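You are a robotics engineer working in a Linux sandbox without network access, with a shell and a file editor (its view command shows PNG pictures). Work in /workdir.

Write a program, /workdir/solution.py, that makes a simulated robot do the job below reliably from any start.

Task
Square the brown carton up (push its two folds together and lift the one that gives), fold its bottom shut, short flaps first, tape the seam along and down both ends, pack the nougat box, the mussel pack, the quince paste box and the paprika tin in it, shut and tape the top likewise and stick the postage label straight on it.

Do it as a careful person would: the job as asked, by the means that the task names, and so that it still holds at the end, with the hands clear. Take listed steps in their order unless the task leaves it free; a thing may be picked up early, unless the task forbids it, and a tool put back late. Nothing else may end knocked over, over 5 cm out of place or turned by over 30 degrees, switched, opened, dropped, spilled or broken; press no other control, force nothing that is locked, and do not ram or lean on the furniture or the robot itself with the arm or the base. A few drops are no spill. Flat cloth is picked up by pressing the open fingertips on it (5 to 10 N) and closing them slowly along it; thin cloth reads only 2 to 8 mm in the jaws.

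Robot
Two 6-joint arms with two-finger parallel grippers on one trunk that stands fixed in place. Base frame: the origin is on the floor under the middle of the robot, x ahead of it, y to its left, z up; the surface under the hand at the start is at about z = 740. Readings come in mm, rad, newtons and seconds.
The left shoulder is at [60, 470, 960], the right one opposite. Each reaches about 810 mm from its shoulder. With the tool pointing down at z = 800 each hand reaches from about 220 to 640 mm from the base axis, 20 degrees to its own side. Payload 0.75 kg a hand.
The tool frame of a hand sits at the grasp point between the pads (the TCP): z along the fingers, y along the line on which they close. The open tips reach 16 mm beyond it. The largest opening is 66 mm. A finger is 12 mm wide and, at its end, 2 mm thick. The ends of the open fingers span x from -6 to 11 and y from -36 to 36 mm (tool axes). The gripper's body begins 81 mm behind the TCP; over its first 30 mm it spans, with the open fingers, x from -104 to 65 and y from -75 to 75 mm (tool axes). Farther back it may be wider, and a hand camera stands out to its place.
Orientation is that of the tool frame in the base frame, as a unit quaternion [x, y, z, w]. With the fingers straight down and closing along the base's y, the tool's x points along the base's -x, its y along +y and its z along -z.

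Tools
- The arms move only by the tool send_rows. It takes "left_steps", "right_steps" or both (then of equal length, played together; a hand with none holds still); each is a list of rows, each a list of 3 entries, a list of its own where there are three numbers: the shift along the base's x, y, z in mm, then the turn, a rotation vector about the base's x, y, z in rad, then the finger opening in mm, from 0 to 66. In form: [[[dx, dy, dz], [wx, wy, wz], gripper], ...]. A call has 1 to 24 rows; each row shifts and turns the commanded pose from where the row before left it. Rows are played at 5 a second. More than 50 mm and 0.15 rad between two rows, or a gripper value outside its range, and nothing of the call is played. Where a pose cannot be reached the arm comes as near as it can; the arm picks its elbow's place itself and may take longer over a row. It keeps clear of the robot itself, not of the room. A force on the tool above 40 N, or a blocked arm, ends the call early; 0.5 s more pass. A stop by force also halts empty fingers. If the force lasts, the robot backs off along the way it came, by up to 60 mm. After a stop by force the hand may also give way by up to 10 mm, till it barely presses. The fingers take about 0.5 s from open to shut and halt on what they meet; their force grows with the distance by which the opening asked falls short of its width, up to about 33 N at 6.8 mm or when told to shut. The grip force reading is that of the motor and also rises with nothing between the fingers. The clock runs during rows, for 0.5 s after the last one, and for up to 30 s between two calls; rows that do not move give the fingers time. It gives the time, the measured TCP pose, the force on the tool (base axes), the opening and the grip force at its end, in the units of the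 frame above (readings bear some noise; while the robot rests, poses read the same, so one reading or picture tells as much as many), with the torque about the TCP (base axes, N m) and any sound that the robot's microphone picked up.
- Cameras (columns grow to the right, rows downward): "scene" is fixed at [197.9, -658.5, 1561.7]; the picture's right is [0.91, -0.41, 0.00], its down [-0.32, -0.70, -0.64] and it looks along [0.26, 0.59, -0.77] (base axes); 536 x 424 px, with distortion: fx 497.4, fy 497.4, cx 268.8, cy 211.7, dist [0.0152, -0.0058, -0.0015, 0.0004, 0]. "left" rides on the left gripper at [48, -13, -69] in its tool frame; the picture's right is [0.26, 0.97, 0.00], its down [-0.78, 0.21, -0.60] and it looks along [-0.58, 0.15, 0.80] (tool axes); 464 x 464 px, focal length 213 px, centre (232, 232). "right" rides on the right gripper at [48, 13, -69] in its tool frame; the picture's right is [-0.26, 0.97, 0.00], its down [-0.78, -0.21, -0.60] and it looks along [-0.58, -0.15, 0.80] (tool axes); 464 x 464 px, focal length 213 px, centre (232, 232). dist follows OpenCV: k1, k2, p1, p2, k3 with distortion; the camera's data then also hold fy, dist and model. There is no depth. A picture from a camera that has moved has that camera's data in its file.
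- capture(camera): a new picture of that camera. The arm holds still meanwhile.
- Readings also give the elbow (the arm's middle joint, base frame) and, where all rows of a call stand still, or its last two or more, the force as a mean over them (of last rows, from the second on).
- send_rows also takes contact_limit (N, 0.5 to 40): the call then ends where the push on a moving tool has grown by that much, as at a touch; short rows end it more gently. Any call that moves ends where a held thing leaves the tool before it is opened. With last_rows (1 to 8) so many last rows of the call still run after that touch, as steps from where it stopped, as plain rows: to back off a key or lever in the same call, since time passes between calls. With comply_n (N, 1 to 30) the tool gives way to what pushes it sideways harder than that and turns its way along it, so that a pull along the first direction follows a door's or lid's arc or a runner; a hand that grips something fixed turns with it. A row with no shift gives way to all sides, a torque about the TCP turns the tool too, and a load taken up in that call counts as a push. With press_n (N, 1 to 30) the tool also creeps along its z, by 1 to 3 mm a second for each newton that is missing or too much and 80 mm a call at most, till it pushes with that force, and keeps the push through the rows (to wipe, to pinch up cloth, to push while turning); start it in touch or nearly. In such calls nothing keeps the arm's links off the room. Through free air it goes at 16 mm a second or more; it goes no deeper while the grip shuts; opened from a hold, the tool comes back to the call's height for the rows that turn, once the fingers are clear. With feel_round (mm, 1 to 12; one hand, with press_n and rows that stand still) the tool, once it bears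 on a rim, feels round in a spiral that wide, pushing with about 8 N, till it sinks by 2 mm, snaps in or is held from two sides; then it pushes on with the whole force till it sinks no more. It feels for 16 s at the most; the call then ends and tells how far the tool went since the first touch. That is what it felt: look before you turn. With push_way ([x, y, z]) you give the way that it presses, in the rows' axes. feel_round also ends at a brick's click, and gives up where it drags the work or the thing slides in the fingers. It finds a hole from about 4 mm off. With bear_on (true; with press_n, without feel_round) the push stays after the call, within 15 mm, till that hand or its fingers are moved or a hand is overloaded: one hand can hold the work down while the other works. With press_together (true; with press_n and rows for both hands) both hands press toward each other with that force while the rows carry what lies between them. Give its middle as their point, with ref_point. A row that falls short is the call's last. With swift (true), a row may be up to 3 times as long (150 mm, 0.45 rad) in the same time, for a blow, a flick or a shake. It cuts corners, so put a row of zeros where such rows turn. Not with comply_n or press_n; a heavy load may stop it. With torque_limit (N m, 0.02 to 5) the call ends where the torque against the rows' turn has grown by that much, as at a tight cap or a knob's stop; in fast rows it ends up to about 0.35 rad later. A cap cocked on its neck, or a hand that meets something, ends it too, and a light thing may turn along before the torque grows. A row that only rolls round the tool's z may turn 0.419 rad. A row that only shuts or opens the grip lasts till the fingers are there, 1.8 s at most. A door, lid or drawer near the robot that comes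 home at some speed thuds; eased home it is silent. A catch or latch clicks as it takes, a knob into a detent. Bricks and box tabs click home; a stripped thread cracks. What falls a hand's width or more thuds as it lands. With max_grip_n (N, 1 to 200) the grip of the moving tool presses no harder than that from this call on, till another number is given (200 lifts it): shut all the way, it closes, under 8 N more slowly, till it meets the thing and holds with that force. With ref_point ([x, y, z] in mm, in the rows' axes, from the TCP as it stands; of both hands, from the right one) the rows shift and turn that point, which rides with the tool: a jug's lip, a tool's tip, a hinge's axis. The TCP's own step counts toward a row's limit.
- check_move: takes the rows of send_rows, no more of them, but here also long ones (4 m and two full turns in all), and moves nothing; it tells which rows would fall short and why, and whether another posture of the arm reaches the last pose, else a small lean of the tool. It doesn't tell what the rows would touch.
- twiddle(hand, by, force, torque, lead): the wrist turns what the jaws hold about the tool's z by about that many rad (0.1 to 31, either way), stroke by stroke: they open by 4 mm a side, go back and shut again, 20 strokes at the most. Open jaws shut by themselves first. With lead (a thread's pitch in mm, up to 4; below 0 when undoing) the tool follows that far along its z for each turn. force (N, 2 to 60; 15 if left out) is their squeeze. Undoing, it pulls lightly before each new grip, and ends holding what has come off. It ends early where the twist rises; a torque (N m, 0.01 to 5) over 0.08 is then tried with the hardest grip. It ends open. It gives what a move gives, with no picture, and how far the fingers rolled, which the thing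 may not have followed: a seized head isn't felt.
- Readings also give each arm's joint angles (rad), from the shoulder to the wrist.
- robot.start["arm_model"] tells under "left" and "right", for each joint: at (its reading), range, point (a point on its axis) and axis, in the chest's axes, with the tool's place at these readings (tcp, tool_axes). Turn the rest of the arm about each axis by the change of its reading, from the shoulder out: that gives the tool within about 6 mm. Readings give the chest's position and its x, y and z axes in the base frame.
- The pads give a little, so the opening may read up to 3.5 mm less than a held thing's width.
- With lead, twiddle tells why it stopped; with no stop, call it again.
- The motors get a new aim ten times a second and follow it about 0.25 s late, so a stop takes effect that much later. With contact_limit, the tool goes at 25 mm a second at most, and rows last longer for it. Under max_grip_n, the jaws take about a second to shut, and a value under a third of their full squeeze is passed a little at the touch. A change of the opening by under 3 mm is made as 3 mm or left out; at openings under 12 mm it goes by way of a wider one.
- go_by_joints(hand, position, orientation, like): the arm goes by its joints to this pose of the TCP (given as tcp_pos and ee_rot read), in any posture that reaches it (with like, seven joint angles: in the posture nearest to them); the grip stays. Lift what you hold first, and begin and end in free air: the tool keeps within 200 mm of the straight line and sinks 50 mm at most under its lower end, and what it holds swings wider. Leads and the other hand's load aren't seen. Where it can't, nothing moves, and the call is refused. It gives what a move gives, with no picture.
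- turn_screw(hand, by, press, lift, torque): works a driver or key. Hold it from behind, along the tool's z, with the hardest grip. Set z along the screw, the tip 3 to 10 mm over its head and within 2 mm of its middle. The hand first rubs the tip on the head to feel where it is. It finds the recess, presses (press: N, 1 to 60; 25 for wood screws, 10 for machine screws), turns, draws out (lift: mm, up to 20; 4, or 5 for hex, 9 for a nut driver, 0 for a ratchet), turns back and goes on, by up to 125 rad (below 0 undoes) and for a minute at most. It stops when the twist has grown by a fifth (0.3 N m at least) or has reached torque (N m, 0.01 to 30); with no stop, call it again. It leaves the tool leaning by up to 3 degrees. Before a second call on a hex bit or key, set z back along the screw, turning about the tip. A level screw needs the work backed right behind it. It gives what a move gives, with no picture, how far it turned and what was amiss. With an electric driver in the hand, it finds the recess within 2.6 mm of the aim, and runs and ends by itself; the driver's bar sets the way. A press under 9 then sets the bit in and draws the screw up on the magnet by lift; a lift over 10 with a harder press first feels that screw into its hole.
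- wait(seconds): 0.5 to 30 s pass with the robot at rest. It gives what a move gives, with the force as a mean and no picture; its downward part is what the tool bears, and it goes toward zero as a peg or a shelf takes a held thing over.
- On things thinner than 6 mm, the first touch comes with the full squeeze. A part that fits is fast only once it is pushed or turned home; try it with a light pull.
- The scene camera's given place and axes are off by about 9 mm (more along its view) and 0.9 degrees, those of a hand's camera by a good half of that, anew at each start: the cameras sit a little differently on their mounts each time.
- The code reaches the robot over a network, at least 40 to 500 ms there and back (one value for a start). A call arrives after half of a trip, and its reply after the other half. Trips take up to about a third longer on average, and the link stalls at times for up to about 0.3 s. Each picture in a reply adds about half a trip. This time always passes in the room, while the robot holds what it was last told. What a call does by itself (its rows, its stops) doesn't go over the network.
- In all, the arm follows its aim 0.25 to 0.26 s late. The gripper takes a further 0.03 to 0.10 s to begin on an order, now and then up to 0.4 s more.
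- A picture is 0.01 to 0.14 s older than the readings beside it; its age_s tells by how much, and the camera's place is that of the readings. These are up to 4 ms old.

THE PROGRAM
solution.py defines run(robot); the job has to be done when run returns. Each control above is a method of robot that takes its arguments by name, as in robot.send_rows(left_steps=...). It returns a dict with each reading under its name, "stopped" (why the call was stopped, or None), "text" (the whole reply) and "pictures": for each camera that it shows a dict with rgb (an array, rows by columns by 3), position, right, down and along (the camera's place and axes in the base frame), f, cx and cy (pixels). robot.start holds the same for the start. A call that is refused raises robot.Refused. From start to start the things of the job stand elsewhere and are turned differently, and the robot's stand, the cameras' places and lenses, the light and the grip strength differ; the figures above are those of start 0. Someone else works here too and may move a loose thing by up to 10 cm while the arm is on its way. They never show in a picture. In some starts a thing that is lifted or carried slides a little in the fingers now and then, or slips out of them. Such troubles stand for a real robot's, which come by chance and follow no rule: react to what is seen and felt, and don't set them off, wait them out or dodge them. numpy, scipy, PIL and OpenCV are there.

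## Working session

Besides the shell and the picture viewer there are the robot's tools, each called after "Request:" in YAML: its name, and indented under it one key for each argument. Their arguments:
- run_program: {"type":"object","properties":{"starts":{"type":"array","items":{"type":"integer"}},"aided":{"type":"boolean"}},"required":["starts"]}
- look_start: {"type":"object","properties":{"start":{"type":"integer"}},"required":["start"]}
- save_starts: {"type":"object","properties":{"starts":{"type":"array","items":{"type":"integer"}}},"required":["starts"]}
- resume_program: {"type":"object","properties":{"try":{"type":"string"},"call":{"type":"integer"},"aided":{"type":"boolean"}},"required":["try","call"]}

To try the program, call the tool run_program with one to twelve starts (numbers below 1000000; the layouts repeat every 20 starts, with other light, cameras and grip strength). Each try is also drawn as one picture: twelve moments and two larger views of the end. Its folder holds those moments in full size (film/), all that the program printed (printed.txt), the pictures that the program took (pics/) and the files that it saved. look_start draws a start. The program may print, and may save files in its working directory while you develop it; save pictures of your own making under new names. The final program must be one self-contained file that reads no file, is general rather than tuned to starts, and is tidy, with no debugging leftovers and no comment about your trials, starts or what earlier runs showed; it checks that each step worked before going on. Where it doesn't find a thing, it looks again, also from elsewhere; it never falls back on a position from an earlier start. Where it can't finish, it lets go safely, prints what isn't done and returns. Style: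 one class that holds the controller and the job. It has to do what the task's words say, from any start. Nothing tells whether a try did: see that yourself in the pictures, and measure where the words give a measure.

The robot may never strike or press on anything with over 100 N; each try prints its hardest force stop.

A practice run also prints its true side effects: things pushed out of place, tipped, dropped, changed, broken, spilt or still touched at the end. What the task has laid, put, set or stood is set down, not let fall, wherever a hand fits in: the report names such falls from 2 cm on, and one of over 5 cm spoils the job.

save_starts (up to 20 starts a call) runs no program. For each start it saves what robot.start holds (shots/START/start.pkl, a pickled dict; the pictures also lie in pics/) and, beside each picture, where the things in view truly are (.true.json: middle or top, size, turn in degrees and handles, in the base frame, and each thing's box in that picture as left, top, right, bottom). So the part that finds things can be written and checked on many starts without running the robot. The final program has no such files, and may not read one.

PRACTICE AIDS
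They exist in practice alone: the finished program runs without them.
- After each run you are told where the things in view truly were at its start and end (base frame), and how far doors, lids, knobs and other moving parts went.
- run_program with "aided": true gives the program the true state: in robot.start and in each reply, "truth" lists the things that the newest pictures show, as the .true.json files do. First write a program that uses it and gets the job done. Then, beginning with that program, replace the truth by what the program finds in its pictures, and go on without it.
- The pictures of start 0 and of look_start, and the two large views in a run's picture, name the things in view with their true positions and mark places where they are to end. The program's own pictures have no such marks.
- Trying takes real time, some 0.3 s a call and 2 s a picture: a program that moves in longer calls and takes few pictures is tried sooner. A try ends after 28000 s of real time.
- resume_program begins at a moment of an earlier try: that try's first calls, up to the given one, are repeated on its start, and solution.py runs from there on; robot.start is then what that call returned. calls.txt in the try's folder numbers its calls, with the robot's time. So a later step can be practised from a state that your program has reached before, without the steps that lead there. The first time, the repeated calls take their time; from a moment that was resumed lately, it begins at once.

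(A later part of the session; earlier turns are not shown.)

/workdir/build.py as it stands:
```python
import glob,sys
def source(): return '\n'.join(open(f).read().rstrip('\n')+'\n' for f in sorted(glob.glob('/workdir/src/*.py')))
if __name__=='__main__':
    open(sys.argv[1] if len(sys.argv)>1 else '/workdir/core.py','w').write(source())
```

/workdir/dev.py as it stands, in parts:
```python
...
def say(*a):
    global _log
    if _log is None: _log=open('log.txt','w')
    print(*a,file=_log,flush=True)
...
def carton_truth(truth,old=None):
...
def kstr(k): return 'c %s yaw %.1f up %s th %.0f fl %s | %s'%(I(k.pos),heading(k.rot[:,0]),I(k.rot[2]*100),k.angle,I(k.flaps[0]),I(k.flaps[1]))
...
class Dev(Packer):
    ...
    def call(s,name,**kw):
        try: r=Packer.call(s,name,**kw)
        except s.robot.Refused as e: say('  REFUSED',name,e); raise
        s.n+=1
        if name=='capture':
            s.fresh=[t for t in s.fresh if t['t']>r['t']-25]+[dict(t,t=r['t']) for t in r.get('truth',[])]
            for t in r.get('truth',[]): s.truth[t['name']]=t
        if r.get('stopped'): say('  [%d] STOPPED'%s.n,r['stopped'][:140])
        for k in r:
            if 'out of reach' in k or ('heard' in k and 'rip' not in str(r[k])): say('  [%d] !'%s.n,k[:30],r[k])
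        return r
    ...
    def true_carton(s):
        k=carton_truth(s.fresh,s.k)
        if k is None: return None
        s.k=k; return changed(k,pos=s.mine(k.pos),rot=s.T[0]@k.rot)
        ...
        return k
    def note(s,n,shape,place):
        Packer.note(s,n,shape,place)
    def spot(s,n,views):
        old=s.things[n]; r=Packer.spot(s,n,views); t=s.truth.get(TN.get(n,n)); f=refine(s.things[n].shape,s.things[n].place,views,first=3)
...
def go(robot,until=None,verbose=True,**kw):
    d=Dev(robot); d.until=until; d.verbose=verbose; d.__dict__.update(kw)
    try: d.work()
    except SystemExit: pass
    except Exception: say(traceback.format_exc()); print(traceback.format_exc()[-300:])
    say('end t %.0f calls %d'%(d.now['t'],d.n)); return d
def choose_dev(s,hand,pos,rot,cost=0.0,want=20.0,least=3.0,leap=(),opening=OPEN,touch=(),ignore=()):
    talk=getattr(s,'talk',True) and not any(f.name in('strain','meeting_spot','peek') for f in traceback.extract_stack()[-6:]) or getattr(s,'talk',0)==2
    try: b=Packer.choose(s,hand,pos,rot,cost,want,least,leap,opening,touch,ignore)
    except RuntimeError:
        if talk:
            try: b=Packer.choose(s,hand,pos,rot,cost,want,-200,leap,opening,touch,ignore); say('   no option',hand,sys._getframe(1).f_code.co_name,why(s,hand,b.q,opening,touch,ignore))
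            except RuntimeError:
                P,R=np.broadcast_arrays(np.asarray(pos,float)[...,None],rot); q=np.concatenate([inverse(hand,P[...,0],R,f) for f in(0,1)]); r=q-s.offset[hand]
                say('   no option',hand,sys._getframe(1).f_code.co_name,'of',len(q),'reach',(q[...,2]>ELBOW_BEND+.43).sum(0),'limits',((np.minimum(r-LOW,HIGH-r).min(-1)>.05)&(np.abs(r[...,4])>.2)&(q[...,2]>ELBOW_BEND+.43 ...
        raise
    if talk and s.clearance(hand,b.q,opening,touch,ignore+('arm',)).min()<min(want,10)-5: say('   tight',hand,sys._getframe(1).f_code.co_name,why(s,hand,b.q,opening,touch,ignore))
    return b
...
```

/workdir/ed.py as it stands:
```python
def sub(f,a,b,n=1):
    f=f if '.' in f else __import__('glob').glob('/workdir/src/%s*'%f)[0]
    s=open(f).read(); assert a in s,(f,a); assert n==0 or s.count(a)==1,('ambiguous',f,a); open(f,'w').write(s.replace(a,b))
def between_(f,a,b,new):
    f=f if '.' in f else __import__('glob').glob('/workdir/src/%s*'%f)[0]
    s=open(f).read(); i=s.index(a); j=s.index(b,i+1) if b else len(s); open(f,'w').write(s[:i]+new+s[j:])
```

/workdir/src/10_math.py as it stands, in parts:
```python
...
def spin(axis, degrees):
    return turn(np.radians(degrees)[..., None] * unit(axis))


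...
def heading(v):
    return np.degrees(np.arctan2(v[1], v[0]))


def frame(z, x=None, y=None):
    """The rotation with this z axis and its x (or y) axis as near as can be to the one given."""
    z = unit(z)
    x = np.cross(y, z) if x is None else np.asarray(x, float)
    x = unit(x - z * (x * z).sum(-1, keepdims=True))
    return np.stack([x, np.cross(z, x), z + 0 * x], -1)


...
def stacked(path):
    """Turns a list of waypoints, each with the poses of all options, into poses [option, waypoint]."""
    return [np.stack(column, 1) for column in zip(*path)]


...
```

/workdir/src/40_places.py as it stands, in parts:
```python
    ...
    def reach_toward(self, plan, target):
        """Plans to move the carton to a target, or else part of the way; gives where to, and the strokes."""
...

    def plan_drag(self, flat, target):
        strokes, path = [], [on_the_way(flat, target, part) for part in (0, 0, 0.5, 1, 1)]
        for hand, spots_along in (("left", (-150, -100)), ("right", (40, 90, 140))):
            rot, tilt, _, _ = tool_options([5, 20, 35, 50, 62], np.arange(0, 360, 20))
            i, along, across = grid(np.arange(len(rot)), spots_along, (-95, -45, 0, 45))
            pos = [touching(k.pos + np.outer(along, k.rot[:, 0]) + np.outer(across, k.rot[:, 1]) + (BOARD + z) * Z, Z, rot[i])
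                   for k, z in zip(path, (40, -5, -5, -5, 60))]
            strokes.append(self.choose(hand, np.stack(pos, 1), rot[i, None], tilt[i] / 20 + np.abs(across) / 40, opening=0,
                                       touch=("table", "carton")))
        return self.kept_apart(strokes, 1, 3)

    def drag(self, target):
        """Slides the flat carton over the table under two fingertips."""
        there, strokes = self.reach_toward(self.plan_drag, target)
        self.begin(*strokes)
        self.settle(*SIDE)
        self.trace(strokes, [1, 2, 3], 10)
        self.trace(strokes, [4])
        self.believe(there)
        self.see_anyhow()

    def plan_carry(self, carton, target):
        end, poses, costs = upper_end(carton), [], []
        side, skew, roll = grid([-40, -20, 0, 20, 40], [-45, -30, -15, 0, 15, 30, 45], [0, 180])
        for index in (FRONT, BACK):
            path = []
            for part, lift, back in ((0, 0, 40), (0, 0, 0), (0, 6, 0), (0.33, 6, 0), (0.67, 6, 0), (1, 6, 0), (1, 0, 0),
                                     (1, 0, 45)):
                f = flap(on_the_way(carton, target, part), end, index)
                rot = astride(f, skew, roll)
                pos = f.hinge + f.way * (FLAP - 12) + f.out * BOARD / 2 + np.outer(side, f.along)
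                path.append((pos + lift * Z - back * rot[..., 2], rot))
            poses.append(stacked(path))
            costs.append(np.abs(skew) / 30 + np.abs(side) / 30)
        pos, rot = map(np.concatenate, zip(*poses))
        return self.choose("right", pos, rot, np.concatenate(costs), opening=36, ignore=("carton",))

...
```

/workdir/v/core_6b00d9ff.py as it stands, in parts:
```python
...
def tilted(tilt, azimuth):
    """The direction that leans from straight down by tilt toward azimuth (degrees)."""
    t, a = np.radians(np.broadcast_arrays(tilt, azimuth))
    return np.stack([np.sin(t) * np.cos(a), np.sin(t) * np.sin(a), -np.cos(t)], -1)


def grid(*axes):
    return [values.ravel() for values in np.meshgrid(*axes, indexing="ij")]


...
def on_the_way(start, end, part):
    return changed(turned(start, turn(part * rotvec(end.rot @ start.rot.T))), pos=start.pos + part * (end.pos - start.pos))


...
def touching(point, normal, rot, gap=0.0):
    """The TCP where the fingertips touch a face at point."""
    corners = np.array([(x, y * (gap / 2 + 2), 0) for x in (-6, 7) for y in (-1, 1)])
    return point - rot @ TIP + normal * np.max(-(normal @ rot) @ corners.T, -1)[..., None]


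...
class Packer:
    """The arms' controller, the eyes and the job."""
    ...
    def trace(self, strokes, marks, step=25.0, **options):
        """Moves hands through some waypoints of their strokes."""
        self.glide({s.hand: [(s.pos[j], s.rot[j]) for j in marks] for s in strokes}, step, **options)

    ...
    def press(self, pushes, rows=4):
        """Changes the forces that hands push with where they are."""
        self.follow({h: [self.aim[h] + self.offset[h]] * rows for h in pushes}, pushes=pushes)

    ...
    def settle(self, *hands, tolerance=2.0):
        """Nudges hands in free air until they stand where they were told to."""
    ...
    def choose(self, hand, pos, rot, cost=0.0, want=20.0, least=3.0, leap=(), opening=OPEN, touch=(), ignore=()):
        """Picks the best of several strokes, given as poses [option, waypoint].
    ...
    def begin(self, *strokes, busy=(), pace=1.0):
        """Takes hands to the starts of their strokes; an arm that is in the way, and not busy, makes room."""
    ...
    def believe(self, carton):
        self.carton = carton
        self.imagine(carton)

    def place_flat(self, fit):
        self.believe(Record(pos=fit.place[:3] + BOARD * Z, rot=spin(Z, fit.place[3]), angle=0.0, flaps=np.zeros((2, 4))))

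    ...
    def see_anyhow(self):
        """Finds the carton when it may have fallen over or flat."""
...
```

```bash
cd /workdir; sed -i "s/not any(f.name in('strain','meeting_spot','peek') for f in traceback.extract_stack()\[-6:\])/not any(f.name in('strain','meeting_spot','peek','plan_label') for f in traceback.extract_stack()[-8:]) and sys._getframe(4).f_code.co_name!='pack_good'/" dev.py
cat > dryall.sh <<'EOF'
#!/bin/bash
export OMP_NUM_THREADS=1 OPENBLAS_NUM_THREADS=1
cd /workdir; echo ${@:-$(seq 0 19)} | tr ' ' '\n' | xargs -P2 -I{} sh -c 'timeout 400 python3 dry.py {} > v/dry{}.txt 2>&1'
for n in ${@:-$(seq 0 19)}; do echo "$n: $(grep -h 'GAVE UP\|Error\|^end' v/dry$n.txt | cut -c1-150 | tr '\n' ' ') | $(grep -h '  place' v/dry$n.txt | awk '{printf "%s,%s,%s:%s  ",$2,$3,$4,$6}')"; done
EOF
chmod +x dryall.sh; ./dryall.sh
```

```text
0: GAVE UP the carton cannot be moved there @ reach_toward:1464 < drag:1479 < bring:1454 < square_up:1693 end t 13 calls 8 cpu 7  | 419,-284,-61:1.8  
1: GAVE UP there is no spot to pass the nougat box on @ meeting_spot:2066 < pack_good:2098 < pack:2123 end t 464 calls 208 cpu 27  | 448,-252,-58:1.2  421,-234,-63:0.7  399,-221,-17:10.0  389,-115,-16:39.7  
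2: GAVE UP there is no room to work on the carton @ best_place:1445 < bring:1450 < stick_label:2195 end t 926 calls 430 cpu 59  | 458,-203,-75:1.3  422,-144,-77:0.8  352,-146,-17:4.1  376,-169,-15:29.2  387,-139,-24:1.2  
3: GAVE UP there is no spot to pass the nougat box on @ meeting_spot:2066 < pack_good:2098 < pack:2123 end t 471 calls 211 cpu 22  | 433,-211,-81:1.7  407,-218,-88:0.2  447,-137,-34:26.4  422,-80,2:40.6  
4: end t 973 calls 468 cpu 49  | 393,-180,-55:3.3  384,-142,-79:0.8  358,-151,-17:4.2  396,-145,-22:21.1  394,-170,-26:1.2  379,-60,-16:1.7  
5: GAVE UP there is no spot to pass the nougat box on @ meeting_spot:2066 < pack_good:2098 < pack:2123 end t 470 calls 208 cpu 42  | 389,-293,-63:4.5  352,-267,-78:0.4  350,-258,-11:10.1  345,-177,-6:32.8  
6: end t 1052 calls 501 cpu 42  | 397,-194,-85:1.9  384,-167,87:0.7  409,-175,-28:8.1  396,-173,-11:25.6  400,-166,-26:1.2  416,-59,15:1.4  
7: GAVE UP there is no spot to pass the nougat box on @ meeting_spot:2066 < pack_good:2098 < pack:2123 end t 443 calls 205 cpu 29  | 431,-249,-69:1.8  441,-233,-80:0.2  393,-205,-17:10.0  385,-183,-8:42.1  
8: GAVE UP there is no spot to pass the nougat box on @ meeting_spot:2066 < pack_good:2098 < pack:2123 end t 456 calls 207 cpu 43  | 454,-206,-74:1.8  421,-177,-75:0.8  405,-179,-28:7.5  376,-180,-2:27.1  
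9: end t 1056 calls 493 cpu 48  | 483,-192,-75:1.3  421,-163,-76:0.8  408,-176,-28:8.2  384,-182,1:22.3  401,-158,-26:1.3  400,-107,-18:2.4  
10: GAVE UP the carton cannot be moved there @ reach_toward:1464 < drag:1479 < bring:1454 < square_up:1693 end t 14 calls 8 cpu 6  | 366,-340,-66:6.8  
11: GAVE UP there is no room to work on the carton @ best_place:1445 < bring:1450 < square_up:1693 end t 14 calls 8 cpu 13  | 
12: GAVE UP there is no spot to pass the nougat box on @ meeting_spot:2066 < pack_good:2098 < pack:2123 end t 471 calls 209 cpu 19  | 432,-227,-78:1.6  420,-240,-82:0.2  430,-152,-33:17.9  451,-127,-12:43.1  
13: GAVE UP there is no spot to pass the nougat box on @ meeting_spot:2066 < pack_good:2098 < pack:2123 end t 434 calls 194 cpu 33  | 450,-245,-55:1.8  418,-232,-54:1.2  379,-158,-23:5.9  342,-203,-10:36.0  
14: end t 1038 calls 502 cpu 43  | 399,-157,-85:2.0  378,-125,82:0.7  362,-156,-18:4.5  356,-191,-12:19.6  389,-174,-25:2.6  358,-113,3:3.1  
15: GAVE UP there is no spot to pass the nougat box on @ meeting_spot:2066 < pack_good:2098 < pack:2123 end t 455 calls 209 cpu 34  | 434,-145,-81:1.7  415,-142,89:0.7  432,-150,-34:18.9  417,-160,0:33.8  
16: GAVE UP the carton cannot be moved there @ reach_toward:1464 < drag:1479 < bring:1454 < square_up:1693 end t 14 calls 8 cpu 7  | 412,-298,-66:7.8  
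17: GAVE UP there is no spot to pass the nougat box on @ meeting_spot:2066 < pack_good:2098 < pack:2123 end t 469 calls 208 cpu 32  | 434,-205,-74:2.4  421,-179,-74:0.8  412,-170,-33:10.3  384,-183,-9:37.4  
18: GAVE UP there is no spot to pass the nougat box on @ meeting_spot:2066 < pack_good:2098 < pack:2123 end t 484 calls 215 cpu 37  | 409,-286,-66:1.7  383,-264,-84:0.3  383,-242,-9:13.5  374,-159,-14:47.8  
19: GAVE UP the carton cannot be moved there @ reach_toward:1464 < shove:1533 < bring:1454 < stick_label:2195 end t 892 calls 419 cpu 39  | 377,-315,-71:2.6  409,-250,-82:0.2  351,-193,-16:5.9  356,-192,-15:21.8  389,-218,-24:6.2  378,-210,12:4.6  
```

```bash
cd /workdir; python3 - <<'EOF'
from ed import *
between_('40','    def plan_drag','    def plan_carry','''    def plan_drag(self, flat, target):
        tilt, roll, along, across = grid([0, 15, 30, 42], [0, 180], [-70, -35, 0, 40], [-30, 0, 30])
        path = []
        for part, z in ((0, 45), (0, 8), (0, 0), (0.33, 0), (0.67, 0), (1, 0), (1, 60)):
            there = on_the_way(flat, target, part)
            u, v, _ = there.rot.T
            rot = frame(tilted(tilt, heading(v)), y=u) @ spin(Z, roll)
            path.append((touching(there.pos + np.outer(along, u) + np.outer(across, v) + (BOARD + z) * Z, Z, rot, OPEN), rot))
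        return self.choose("right", *stacked(path), tilt / 20 + np.abs(across) / 40 + np.abs(along + 35) / 40,
                           touch=("table", "carton"))

    def drag(self, target):
        """Slides the flat carton over the table under two fingertips."""
        there, stroke = self.reach_toward(self.plan_drag, target)
        self.begin(stroke)
        self.trace([stroke], [1])
        self.settle("right")
        self.trace([stroke], [2], 3, pushes={"right": -12 * Z})
        self.trace([stroke], [3, 4, 5], 6)
        self.believe(there)
        self.press({"right": np.zeros(3)}, 2)
        self.trace([stroke], [6])
        self.see_anyhow()

''')
sub('dev.py',"    def note(s,n,shape,place):\n        Packer.note(s,n,shape,place)\n","""    def place_flat(s,fit):
        Packer.place_flat(s,fit); t=s.true_carton(); say('   flat e %.2f c %.2f'%(fit.edge,fit.colour),kstr(s.carton),'| true',t and kstr(t))
""")
EOF
cat > solution.py <<'EOF'
exec(open('/workdir/dev.py').read())
def run(robot): go(robot,until=lambda s,n:n.startswith('stand_up') or s.now['t']>330)
EOF
export OMP_NUM_THREADS=1 OPENBLAS_NUM_THREADS=1; for n in 0 16; do timeout 40 python3 dry.py $n | head -8 | cut -c1-160; done
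```

```text
######## layout 0
== looking over the table t 0
== squaring the carton up t 6
  place 419 -284 -61 strain 1.8 now 447 -271 55 strain inf (8 s)
CK drag 419 -284 t 6 cpu 8
CK open_up 2.0 t 31 cpu 8
CK stand_up  t 72 cpu 8
  place 411 -240 -65 strain 0.7 now 400 -249 -61 strain 1.2 (2 s)
######## layout 16
== looking over the table t 0
== squaring the carton up t 7
  place 412 -298 -66 strain 7.8 now 473 -333 80 strain inf (7 s)
CK drag 412 -298 t 7 cpu 7
CK open_up 2.0 t 29 cpu 8
   tight left plan_open feeder 3 @1 (14 43 -91); label 4 @1 (14 64 -91)
CK stand_up  t 70 cpu 8
Traceback (most recent call last):
  File "/workdir/dry.py", line 38, in <module>
    try: d.work()
         ~~~~~~^^
  File "/workdir/v/core_cc770180.py", line 2221, in work
    steps[name]()
    ~~~~~~~~~~~^^
  File "<string>", line 118, in g
  File "/workdir/v/core_cc770180.py", line 1702, in square_up
    self.attempt(self.bend_square)
    ~~~~~~~~~~~~^^^^^^^^^^^^^^^^^^
  File "/workdir/dry.py", line 33, in attempt
    s.ck(step.__name__+' '+' '.join(str(x) if not isinstance(x,Record) else I(x.pos[:2]) for x in a)); step(*a)
    ~~~~^^^^^^^^^^^^^^^^^^^^^^^^^^^^^^^^^^^^^^^^^^^^^^^^^^^^^^^^^^^^^^^^^^^^^^^^^^^^^^^^^^^^^^^^^^^^^
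  File "/workdir/dry.py", line 19, in ck
    def ck(s,name=''): say('CK',name,'t %.0f'%s.now['t'],'cpu %.0f'%(time.process_time()-s.t0))
                       ~~~^^^^^^^^^^^^^^^^^^^^^^^^^^^^^^^^^^^^^^^^^^^^^^^^^^^^^^^^^^^^^^^^^^^^^
  File "<string>", line 12, in say
BrokenPipeError: [Errno 32] Broken pipe

During handling of the above exception, another exception occurred:

Traceback (most recent call last):
  File "/workdir/dry.py", line 39, in <module>
    except Exception: say(traceback.format_exc())
                      ~~~^^^^^^^^^^^^^^^^^^^^^^^^
  File "<string>", line 12, in say
BrokenPipeError: [Errno 32] Broken pipe
Exception ignored on flushing sys.stdout:
BrokenPipeError: [Errno 32] Broken pipe
Traceback (most recent call last):
  File "/workdir/dry.py", line 38, in <module>
    try: d.work()
         ~~~~~~^^
  File "/workdir/v/core_cc770180.py", line 2221, in work
    steps[name]()
    ~~~~~~~~~~~^^
  File "<string>", line 118, in g
  File "/workdir/v/core_cc770180.py", line 1701, in square_up
    self.bring(self.plan_bend, self.carry, (*self.carton.pos[:2], heading(self.carton.rot[:, 0])))
    ~~~~~~~~~~^^^^^^^^^^^^^^^^^^^^^^^^^^^^^^^^^^^^^^^^^^^^^^^^^^^^^^^^^^^^^^^^^^^^^^^^^^^^^^^^^^^^
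  File "/workdir/v/core_cc770180.py", line 1450, in bring
    target, least = self.best_place(plan, usual, spread)
                    ~~~~~~~~~~~~~~~^^^^^^^^^^^^^^^^^^^^^
  File "<string>", line 104, in best_place
  File "<string>", line 12, in say
BrokenPipeError: [Errno 32] Broken pipe

During handling of the above exception, another exception occurred:

Traceback (most recent call last):
  File "/workdir/dry.py", line 39, in <module>
    except Exception: say(traceback.format_exc())
                      ~~~^^^^^^^^^^^^^^^^^^^^^^^^
  File "<string>", line 12, in say
BrokenPipeError: [Errno 32] Broken pipe
Exception ignored on flushing sys.stdout:
BrokenPipeError: [Errno 32] Broken pipe
```

Request:
run_program:
  starts: [16,0]
  aided: true

```text
start 16: the program ran to its end; ended at 12 s after 6 calls; force stops 0; side effects: none; picture: runs/083_start16/film.png
truly, at the start (base frame, mm): nougat box middle [578.0, 4.0, 759.0], turned 89.0 degrees; brown carton inside top [438.0, -253.0, 816.0], turned -100.0 degrees; mussel pack middle [492.0, -6.0, 762.0], turned 84.0 degrees; quince paste box middle [399.0, 124.0, 766.0], turned 83.0 degrees; paprika tin middle [519.0, 118.0, 781.0], turned 93.0 degrees; postage label middle [377.0, 0.0, 823.0], turned 87.0 degrees; label feeder middle [351.0, 2.0, 785.0], turned 87.0 degrees; brown carton left bottom flap middle [405.0, -214.0, 748.0], turned to 0.0 degrees (shut 90.0, open 0.0); brown carton front bottom flap middle [396.0, -246.0, 742.0], turned to 0.0 degrees (shut 90.0, open 0.0); brown carton left wall middle [485.0, -229.0, 748.0], turned to 2.0 degrees (shut 90.0, open 0.0); brown carton back bottom flap middle [370.0, -388.0, 751.0], turned to 0.0 degrees (shut 90.0, open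 0.0); brown carton back wall middle [454.0, -404.0, 751.0], turned to 178.0 degrees (shut 90.0, open 0.0); brown carton left top flap middle [565.0, -243.0, 748.0], turned to 0.0 degrees (shut 90.0, open 0.0); parcel board middle [455.0, 46.0, 744.0], turned 87.0 degrees; brown carton front top flap middle [563.0, -276.0, 742.0], turned to 0.0 degrees (shut 90.0, open 0.0); brown carton back top flap middle [537.0, -419.0, 751.0], turned to 0.0 degrees (shut 90.0, open 0.0)
truly, at the end (base frame, mm): nougat box middle [578.0, 4.0, 759.0], turned 89.0 degrees; brown carton inside top [438.0, -253.0, 816.0], turned -100.0 degrees; mussel pack middle [492.0, -6.0, 762.0], turned 84.0 degrees; quince paste box middle [399.0, 124.0, 766.0], turned 83.0 degrees; paprika tin middle [519.0, 118.0, 781.0], turned 93.0 degrees; postage label middle [377.0, 0.0, 823.0], turned 87.0 degrees; label feeder middle [351.0, 2.0, 785.0], turned 87.0 degrees; parcel board middle [455.0, 46.0, 744.0], turned 87.0 degrees; brown carton left bottom flap middle [405.0, -214.0, 748.0], turned to 0.0 degrees (shut 90.0, open 0.0); brown carton back bottom flap middle [370.0, -388.0, 751.0], turned to 0.0 degrees (shut 90.0, open 0.0); red tape gun middle [448.0, -625.0, 777.0], turned 6.0 degrees; brown carton left wall middle [485.0, -229.0, 748.0], turned to 2.0 degrees (shut 90.0, open 0.0); brown carton front bottom flap middle [396.0, -246.0, 742.0], turned to 0.0 degrees (shut 90.0, open 0.0); brown carton back wall middle [454.0, -404.0, 751.0], turned to 178.0 degrees (shut 90.0, open 0.0); tape gun board middle [450.0, -637.0, 744.0], turned -84.0 degrees; brown carton left top flap middle [565.0, -243.0, 748.0], turned to 0.0 degrees (shut 90.0, open 0.0)
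truly, parts that move: brown carton left bottom flap turns from 90 (shut) to 0 (open) degrees: 0 at the start, 0 to 0 on the way, 0 at the end; brown carton front bottom flap turns from 90 (shut) to 0 (open) degrees: 0 at the start, 0 to 0 on the way, 0 at the end; brown carton left wall turns from 90 (shut) to 0 (open) degrees: 2 at the start, 2 to 2 on the way, 2 at the end; brown carton back bottom flap turns from 90 (shut) to 0 (open) degrees: 0 at the start, 0 to 0 on the way, 0 at the end; brown carton back wall turns from 90 (shut) to 0 (open) degrees: 178 at the start, 178 to 178 on the way, 178 at the end; brown carton left top flap turns from 90 (shut) to 0 (open) degrees: 0 at the start, 0 to 0 on the way, 0 at the end; brown carton front top flap turns from 90 (shut) to 0 (open) degrees: 0 at the start, 0 to 0 on the way, 0 at the end; brown carton back top flap turns from 90 (shut) to 0 (open) degrees: 0 at the start, 0 to 0 on the way, 0 at the end

                 ~~~~~~~~~~~~~^^^^^^
  File "/workdir/v/core_cc770180.py", line 1151, in snapshot
    return self.view(camera, self.call("capture", camera=camera)["pictures"][camera])
                             ~~~~~~~~~^^^^^^^^^^^^^^^^^^^^^^^^^^
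  File "<string>", line 58, in call
KeyError: 't'

start 0: the program ran to its end; ended at 12 s after 6 calls; force stops 0; side effects: none; picture: runs/083_start0/film.png
truly, at the start (base frame, mm): brown carton middle [498.0, -206.0, 742.0], turned -124.0 degrees; nougat box middle [327.0, 102.0, 759.0], turned -87.0 degrees; brown carton inside top [463.0, -182.0, 816.0], turned -124.0 degrees; mussel pack middle [412.0, 118.0, 762.0], turned -92.0 degrees; quince paste box middle [514.0, -6.0, 766.0], turned -93.0 degrees; paprika tin middle [394.0, -7.0, 781.0], turned -83.0 degrees; postage label middle [527.0, 120.0, 823.0], turned -89.0 degrees; parcel board middle [453.0, 69.0, 744.0], turned -89.0 degrees; label feeder middle [553.0, 120.0, 785.0], turned -89.0 degrees; brown carton back bottom flap middle [346.0, -278.0, 751.0], turned to 0.0 degrees (shut 90.0, open 0.0); brown carton right bottom flap middle [331.0, -307.0, 744.0], turned to -0.0 degrees (shut 90.0, open 0.0); brown carton back wall middle [416.0, -326.0, 751.0], turned to 178.0 degrees (shut 90.0, open 0.0); brown carton left bottom flap middle [450.0, -133.0, 748.0], turned to 0.0 degrees (shut 90.0, open 0.0); brown carton front bottom flap middle [428.0, -158.0, 742.0], turned to 0.0 degrees (shut 90.0, open 0.0); brown carton right wall middle [398.0, -353.0, 744.0], turned to 2.0 degrees (shut 90.0, open 0.0); brown carton left wall middle [517.0, -179.0, 748.0], turned to 2.0 degrees (shut 90.0, open 0.0)
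truly, at the end (base frame, mm): nougat box middle [327.0, 102.0, 759.0], turned -87.0 degrees; brown carton inside top [463.0, -182.0, 816.0], turned -124.0 degrees; mussel pack middle [412.0, 118.0, 762.0], turned -92.0 degrees; quince paste box middle [514.0, -6.0, 766.0], turned -93.0 degrees; paprika tin middle [394.0, -7.0, 781.0], turned -83.0 degrees; postage label middle [527.0, 120.0, 823.0], turned -89.0 degrees; parcel board middle [453.0, 69.0, 744.0], turned -89.0 degrees; label feeder middle [553.0, 120.0, 785.0], turned -89.0 degrees; brown carton left bottom flap middle [450.0, -133.0, 748.0], turned to 0.0 degrees (shut 90.0, open 0.0); brown carton front bottom flap middle [428.0, -158.0, 742.0], turned to 0.0 degrees (shut 90.0, open 0.0); brown carton left wall middle [517.0, -179.0, 748.0], turned to 2.0 degrees (shut 90.0, open 0.0); red tape gun middle [448.0, -575.0, 777.0], turned 3.0 degrees; tape gun board middle [450.0, -587.0, 744.0], turned -87.0 degrees; brown carton right wall middle [398.0, -353.0, 744.0], turned to 2.0 degrees (shut 90.0, open 0.0); brown carton right bottom flap middle [331.0, -307.0, 744.0], turned to -0.0 degrees (shut 90.0, open 0.0); brown carton right top flap middle [465.0, -398.0, 744.0], turned to -0.0 degrees (shut 90.0, open 0.0)
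truly, parts that move: brown carton back bottom flap turns from 90 (shut) to 0 (open) degrees: 0 at the start, 0 to 0 on the way, 0 at the end; brown carton right bottom flap turns from 90 (shut) to 0 (open) degrees: -0 at the start, -0 to -0 on the way, -0 at the end; brown carton back wall turns from 90 (shut) to 0 (open) degrees: 178 at the start, 178 to 178 on the way, 178 at the end; brown carton left bottom flap turns from 90 (shut) to 0 (open) degrees: 0 at the start, 0 to 0 on the way, 0 at the end; brown carton front bottom flap turns from 90 (shut) to 0 (open) degrees: 0 at the start, 0 to 0 on the way, 0 at the end; brown carton right wall turns from 90 (shut) to 0 (open) degrees: 2 at the start, 2 to 2 on the way, 2 at the end; brown carton left wall turns from 90 (shut) to 0 (open) degrees: 2 at the start, 2 to 2 on the way, 2 at the end; brown carton right top flap turns from 90 (shut) to 0 (open) degrees: -0 at the start, -0 to -0 on the way, -0 at the end

                 ~~~~~~~~~~~~~^^^^^^
  File "/workdir/v/core_cc770180.py", line 1151, in snapshot
    return self.view(camera, self.call("capture", camera=camera)["pictures"][camera])
                             ~~~~~~~~~^^^^^^^^^^^^^^^^^^^^^^^^^^
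  File "<string>", line 58, in call
KeyError: 't'
```

```bash
cd /workdir; sed -i "s/t\['t'\]>r\['t'\]-25\]+\[dict(t,t=r\['t'\])/t['t']>s.now['t']-25]+[dict(t,t=s.now['t'])/" dev.py; grep -n "s.fresh=" dev.py | cut -c1-160
python3 - <<'EOF'
from ed import *
sub('dev.py',"""        k=carton_truth(s.fresh,s.k)
""","""        last=max([t['t'] for t in s.fresh]+[0]); k=carton_truth([t for t in s.fresh if t['t']>=last-12],s.k)
""")
EOF
```

```text
41:        s.n=0; s.truth={}; s.fresh=[]; s.T=np.eye(3),np.zeros(3); s.done=[]; s.k=None; s.npic=0
58:            s.fresh=[t for t in s.fresh if t['t']>s.now['t']-25]+[dict(t,t=s.now['t']) for t in r.get('truth',[])]
```

Request:
run_program:
  starts: [16]
  aided: true

```text
start 16: the program ran to its end; ended at 341 s after 163 calls; force stops 0; side effects: none; picture: runs/084_start16/film.png
truly, at the start (base frame, mm): nougat box middle [578.0, 4.0, 759.0], turned 89.0 degrees; brown carton inside top [438.0, -253.0, 816.0], turned -100.0 degrees; mussel pack middle [492.0, -6.0, 762.0], turned 84.0 degrees; quince paste box middle [399.0, 124.0, 766.0], turned 83.0 degrees; paprika tin middle [519.0, 118.0, 781.0], turned 93.0 degrees; postage label middle [377.0, 0.0, 823.0], turned 87.0 degrees; label feeder middle [351.0, 2.0, 785.0], turned 87.0 degrees; brown carton left bottom flap middle [405.0, -214.0, 748.0], turned to 0.0 degrees (shut 90.0, open 0.0); brown carton front bottom flap middle [396.0, -246.0, 742.0], turned to 0.0 degrees (shut 90.0, open 0.0); brown carton left wall middle [485.0, -229.0, 748.0], turned to 2.0 degrees (shut 90.0, open 0.0); brown carton back bottom flap middle [370.0, -388.0, 751.0], turned to 0.0 degrees (shut 90.0, open 0.0); brown carton back wall middle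 [454.0, -404.0, 751.0], turned to 178.0 degrees (shut 90.0, open 0.0); brown carton left top flap middle [565.0, -243.0, 748.0], turned to 0.0 degrees (shut 90.0, open 0.0); parcel board middle [455.0, 46.0, 744.0], turned 87.0 degrees; brown carton front top flap middle [563.0, -276.0, 742.0], turned to 0.0 degrees (shut 90.0, open 0.0); brown carton back top flap middle [537.0, -419.0, 751.0], turned to 0.0 degrees (shut 90.0, open 0.0)
truly, at the end (base frame, mm): nougat box middle [578.0, 4.0, 759.0], turned 89.0 degrees; brown carton inside top [390.0, -229.0, 816.0], turned -96.0 degrees; mussel pack middle [492.0, -6.0, 762.0], turned 84.0 degrees; quince paste box middle [399.0, 124.0, 766.0], turned 83.0 degrees; paprika tin middle [519.0, 118.0, 781.0], turned 93.0 degrees; postage label middle [377.0, 0.0, 823.0], turned 87.0 degrees; brown carton left bottom flap middle [355.0, -192.0, 748.0], turned to 0.2 degrees (shut 90.0, open 0.0); brown carton front bottom flap middle [348.0, -224.0, 742.0], turned to 0.0 degrees (shut 90.0, open 0.0); brown carton back bottom flap middle [334.0, -369.0, 751.0], turned to 0.0 degrees (shut 90.0, open 0.0); brown carton left wall middle [435.0, -200.0, 748.0], turned to 2.0 degrees (shut 90.0, open 0.0); brown carton back wall middle [418.0, -377.0, 751.0], turned to 178.0 degrees (shut 90.0, open 0.0); label feeder middle [351.0, 2.0, 785.0], turned 87.0 degrees; brown carton back top flap middle [503.0, -385.0, 751.0], turned to 0.0 degrees (shut 90.0, open 0.0); brown carton left top flap middle [516.0, -208.0, 748.0], turned to 0.0 degrees (shut 90.0, open 0.0); brown carton front top flap middle [517.0, -241.0, 742.0], turned to 0.0 degrees (shut 90.0, open 0.0); red tape gun middle [448.0, -625.0, 777.0],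 turned 6.0 degrees
truly, parts that move: brown carton left bottom flap turns from 90 (shut) to 0 (open) degrees: 0 at the start, 0 to 0.2 on the way, 0.2 at the end; brown carton front bottom flap turns from 90 (shut) to 0 (open) degrees: 0 at the start, 0 to 0 on the way, 0 at the end; brown carton left wall turns from 90 (shut) to 0 (open) degrees: 2 at the start, 2 to 2 on the way, 2 at the end; brown carton back bottom flap turns from 90 (shut) to 0 (open) degrees: 0 at the start, 0 to 0 on the way, 0 at the end; brown carton back wall turns from 90 (shut) to 0 (open) degrees: 178 at the start, 178 to 178 on the way, 178 at the end; brown carton left top flap turns from 90 (shut) to 0 (open) degrees: 0 at the start, 0 to 0 on the way, 0 at the end; brown carton front top flap turns from 90 (shut) to 0 (open) degrees: 0 at the start, 0 to 0 on the way, 0 at the end; brown carton back top flap turns from 90 (shut) to 0 (open) degrees: 0 at the start, 0 to 0 on the way, 0 at the end
open_up: the left hand cannot get there
```

```bash
cd /workdir; cut -c1-190 runs/084*/log.txt | head -90
```

```text
== looking over the table t 0
   flat e 0.62 c 0.61 c 473 -333 742 yaw -99.7 up 0 0 100 th 0 fl 0 0 0 0 | 0 0 0 0 | true c 467 -332 746 yaw -100.3 up 0 -0 100 th 2 fl 0 0 0 0 | 0 0 0 0
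frame: yaw 0.5 shift at centre 4 1 -1 res ['0 -1 0', '-0 -0 0', '0 0 0', '-0 0 0', '0 -0 0', '1 -1 0', '-1 2 3'] edge 256 []
offsets [array([-1.6 ,  0.21, -0.47,  2.84,  1.57,  0.5 ]), array([ 1.2 ,  0.27,  0.06, -2.62, -1.89,  0.5 ])] c 473 -333 742 yaw -99.7 up 0 0 100 th 0 fl 0 0 0 0 | 0 0 0 0
== squaring the carton up t 116
  place 425 -297 -58 strain 6.7 now 473 -333 80 strain inf (7 s)
CK drag 425 -297 call 55 t 148
    [57] drag:1481 r 479 -297 771 e -0 1 1 F 3 0 4
    [59] drag:1483 r 478 -299 766 e -1 -0 4 F 3 2 25
    [60] drag:1484 r 413 -272 766 e 6 -5 4 F 13 2 7
    [61] drag:1486 r 409 -269 766 e 3 -1 4 F 6 1 -3
    [62] drag:1487 r 407 -269 821 e 0 -1 -1 F -1 -1 -8
   flat e 0.58 c 0.57 c 431 -302 742 yaw -95.1 up 0 0 100 th 0 fl 0 0 0 0 | 0 0 0 0 | true c 431 -303 745 yaw -95.1 up 0 -0 100 th 2 fl 0 0 0 0 | 0 0 0 0
CK drag 425 -297 call 69 t 171
    [72] drag:1481 r 433 -267 770 e -1 1 0 F 3 2 5
    [73] drag:1483 r 432 -267 766 e -2 0 4 F -0 -0 25
    [74] drag:1484 r 410 -267 767 e 3 1 4 F 10 5 7
    [75] drag:1486 r 409 -267 767 e 3 1 4 F 7 2 -2
    [76] drag:1487 r 407 -267 821 e 0 0 -1 F -0 0 -7
   flat e 0.57 c 0.54 c 431 -303 742 yaw -95.0 up 0 0 100 th 0 fl 0 0 0 0 | 0 0 0 0 | true c 431 -303 745 yaw -95.0 up 0 0 100 th 2 fl 0 0 0 0 | 0 0 0 0
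CK drag 425 -297 call 83 t 197
    [86] drag:1481 r 434 -267 770 e -0 1 -0 F 1 1 4
    [87] drag:1483 r 433 -268 766 e -1 0 4 F 4 2 26
    [88] drag:1484 r 410 -268 767 e 4 0 4 F 12 4 6
    [89] drag:1486 r 410 -267 767 e 3 0 4 F 8 3 -2
    [90] drag:1487 r 407 -268 821 e 0 0 -1 F -1 -2 -8
   flat e 0.58 c 0.55 c 431 -303 742 yaw -94.8 up 0 0 100 th 0 fl 0 0 0 0 | 0 0 0 0 | true c 431 -303 745 yaw -95.0 up 0 0 100 th 2 fl 0 0 0 0 | 0 0 0 0
CK drag 425 -297 call 97 t 223
    [100] drag:1481 r 433 -268 771 e -1 -0 1 F 1 1 4
    [101] drag:1483 r 432 -268 766 e -1 -0 4 F -0 0 24
    [102] drag:1484 r 410 -268 766 e 3 -0 4 F 12 5 6
    [103] drag:1486 r 409 -268 767 e 3 -0 4 F 5 2 -3
    [104] drag:1487 r 407 -268 821 e 0 -0 -1 F 0 -1 -7
   flat e 0.57 c 0.55 c 431 -303 742 yaw -95.0 up 0 0 100 th 0 fl 0 0 0 0 | 0 0 0 0 | true c 431 -303 745 yaw -94.9 up 0 0 100 th 2 fl 0 0 0 0 | 0 0 0 0
CK drag 425 -297 call 111 t 249
    [114] drag:1481 r 434 -267 771 e -1 1 1 F 2 1 4
    [115] drag:1483 r 433 -268 766 e -1 0 4 F 2 2 26
    [116] drag:1484 r 409 -267 767 e 3 0 4 F 12 6 5
    [117] drag:1486 r 408 -267 767 e 2 1 5 F 5 2 -2
    [118] drag:1487 r 405 -267 822 e -1 0 -1 F -1 -0 -7
   flat e 0.59 c 0.55 c 430 -302 742 yaw -95.0 up 0 0 100 th 0 fl 0 0 0 0 | 0 0 0 0 | true c 430 -303 745 yaw -95.0 up 0 -0 100 th 2 fl 0 0 0 0 | 0 0 0 0
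CK drag 425 -297 call 125 t 275
    [128] drag:1481 r 433 -267 771 e -0 1 1 F 2 0 4
    [129] drag:1483 r 431 -268 766 e -2 -0 4 F -0 0 24
    [130] drag:1484 r 409 -268 767 e 3 0 5 F 9 4 7
    [131] drag:1486 r 409 -268 767 e 2 0 5 F 8 3 -1
    [132] drag:1487 r 406 -268 821 e -1 -0 -1 F -0 -0 -7
   flat e 0.59 c 0.57 c 430 -302 742 yaw -94.8 up 0 0 100 th 0 fl 0 0 0 0 | 0 0 0 0 | true c 430 -303 745 yaw -95.0 up 0 0 100 th 2 fl 0 0 0 0 | 0 0 0 0
CK drag 425 -297 call 139 t 300
    [142] drag:1481 r 432 -267 770 e -2 -0 0 F -1 -0 4
    [143] drag:1483 r 432 -267 766 e -1 -0 4 F -0 -2 26
    [144] drag:1484 r 409 -267 767 e 3 1 4 F 8 5 6
    [145] drag:1486 r 409 -267 767 e 3 1 4 F 6 3 -2
    [146] drag:1487 r 406 -268 821 e -1 -0 -1 F -0 -0 -9
   flat e 0.58 c 0.54 c 431 -303 742 yaw -94.7 up 0 0 100 th 0 fl 0 0 0 0 | 0 0 0 0 | true c 430 -303 745 yaw -94.9 up 0 0 100 th 2 fl 0 0 0 0 | 0 0 0 0
CK open_up 2.0 call 153 t 326
   no option left plan_open feeder -24 @1 (14 -64 -91); label -17 @1 (0 -0 -120)
  FAILED open_up 2.0 : the left hand cannot get there @ choose:986 < plan_open:1582 < open_up:1591
    [154] withdraw:1376 r 359 -422 953 e -1 0 -2 F -1 -0 4
    [155] withdraw:1376 l 348 -159 943 e -2 -2 0 F -6 11 1
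    [156] withdraw:1376 r 359 -421 952 e -2 0 -3 F -0 -1 4
    [157] withdraw:1376 l 348 -159 943 e -2 -3 0 F -5 10 1
   flat e 0.58 c 0.56 c 430 -303 742 yaw -94.9 up 0 0 100 th 0 fl 0 0 0 0 | 0 0 0 0 | true c 430 -303 745 yaw -94.9 up 0 0 100 th 2 fl 0 0 0 0 | 0 0 0 0
  place 423 -298 -58 strain 6.7 now 430 -303 85 strain inf (7 s)
CK drag 423 -298 call 163 t 341
end t 341 calls 163
```

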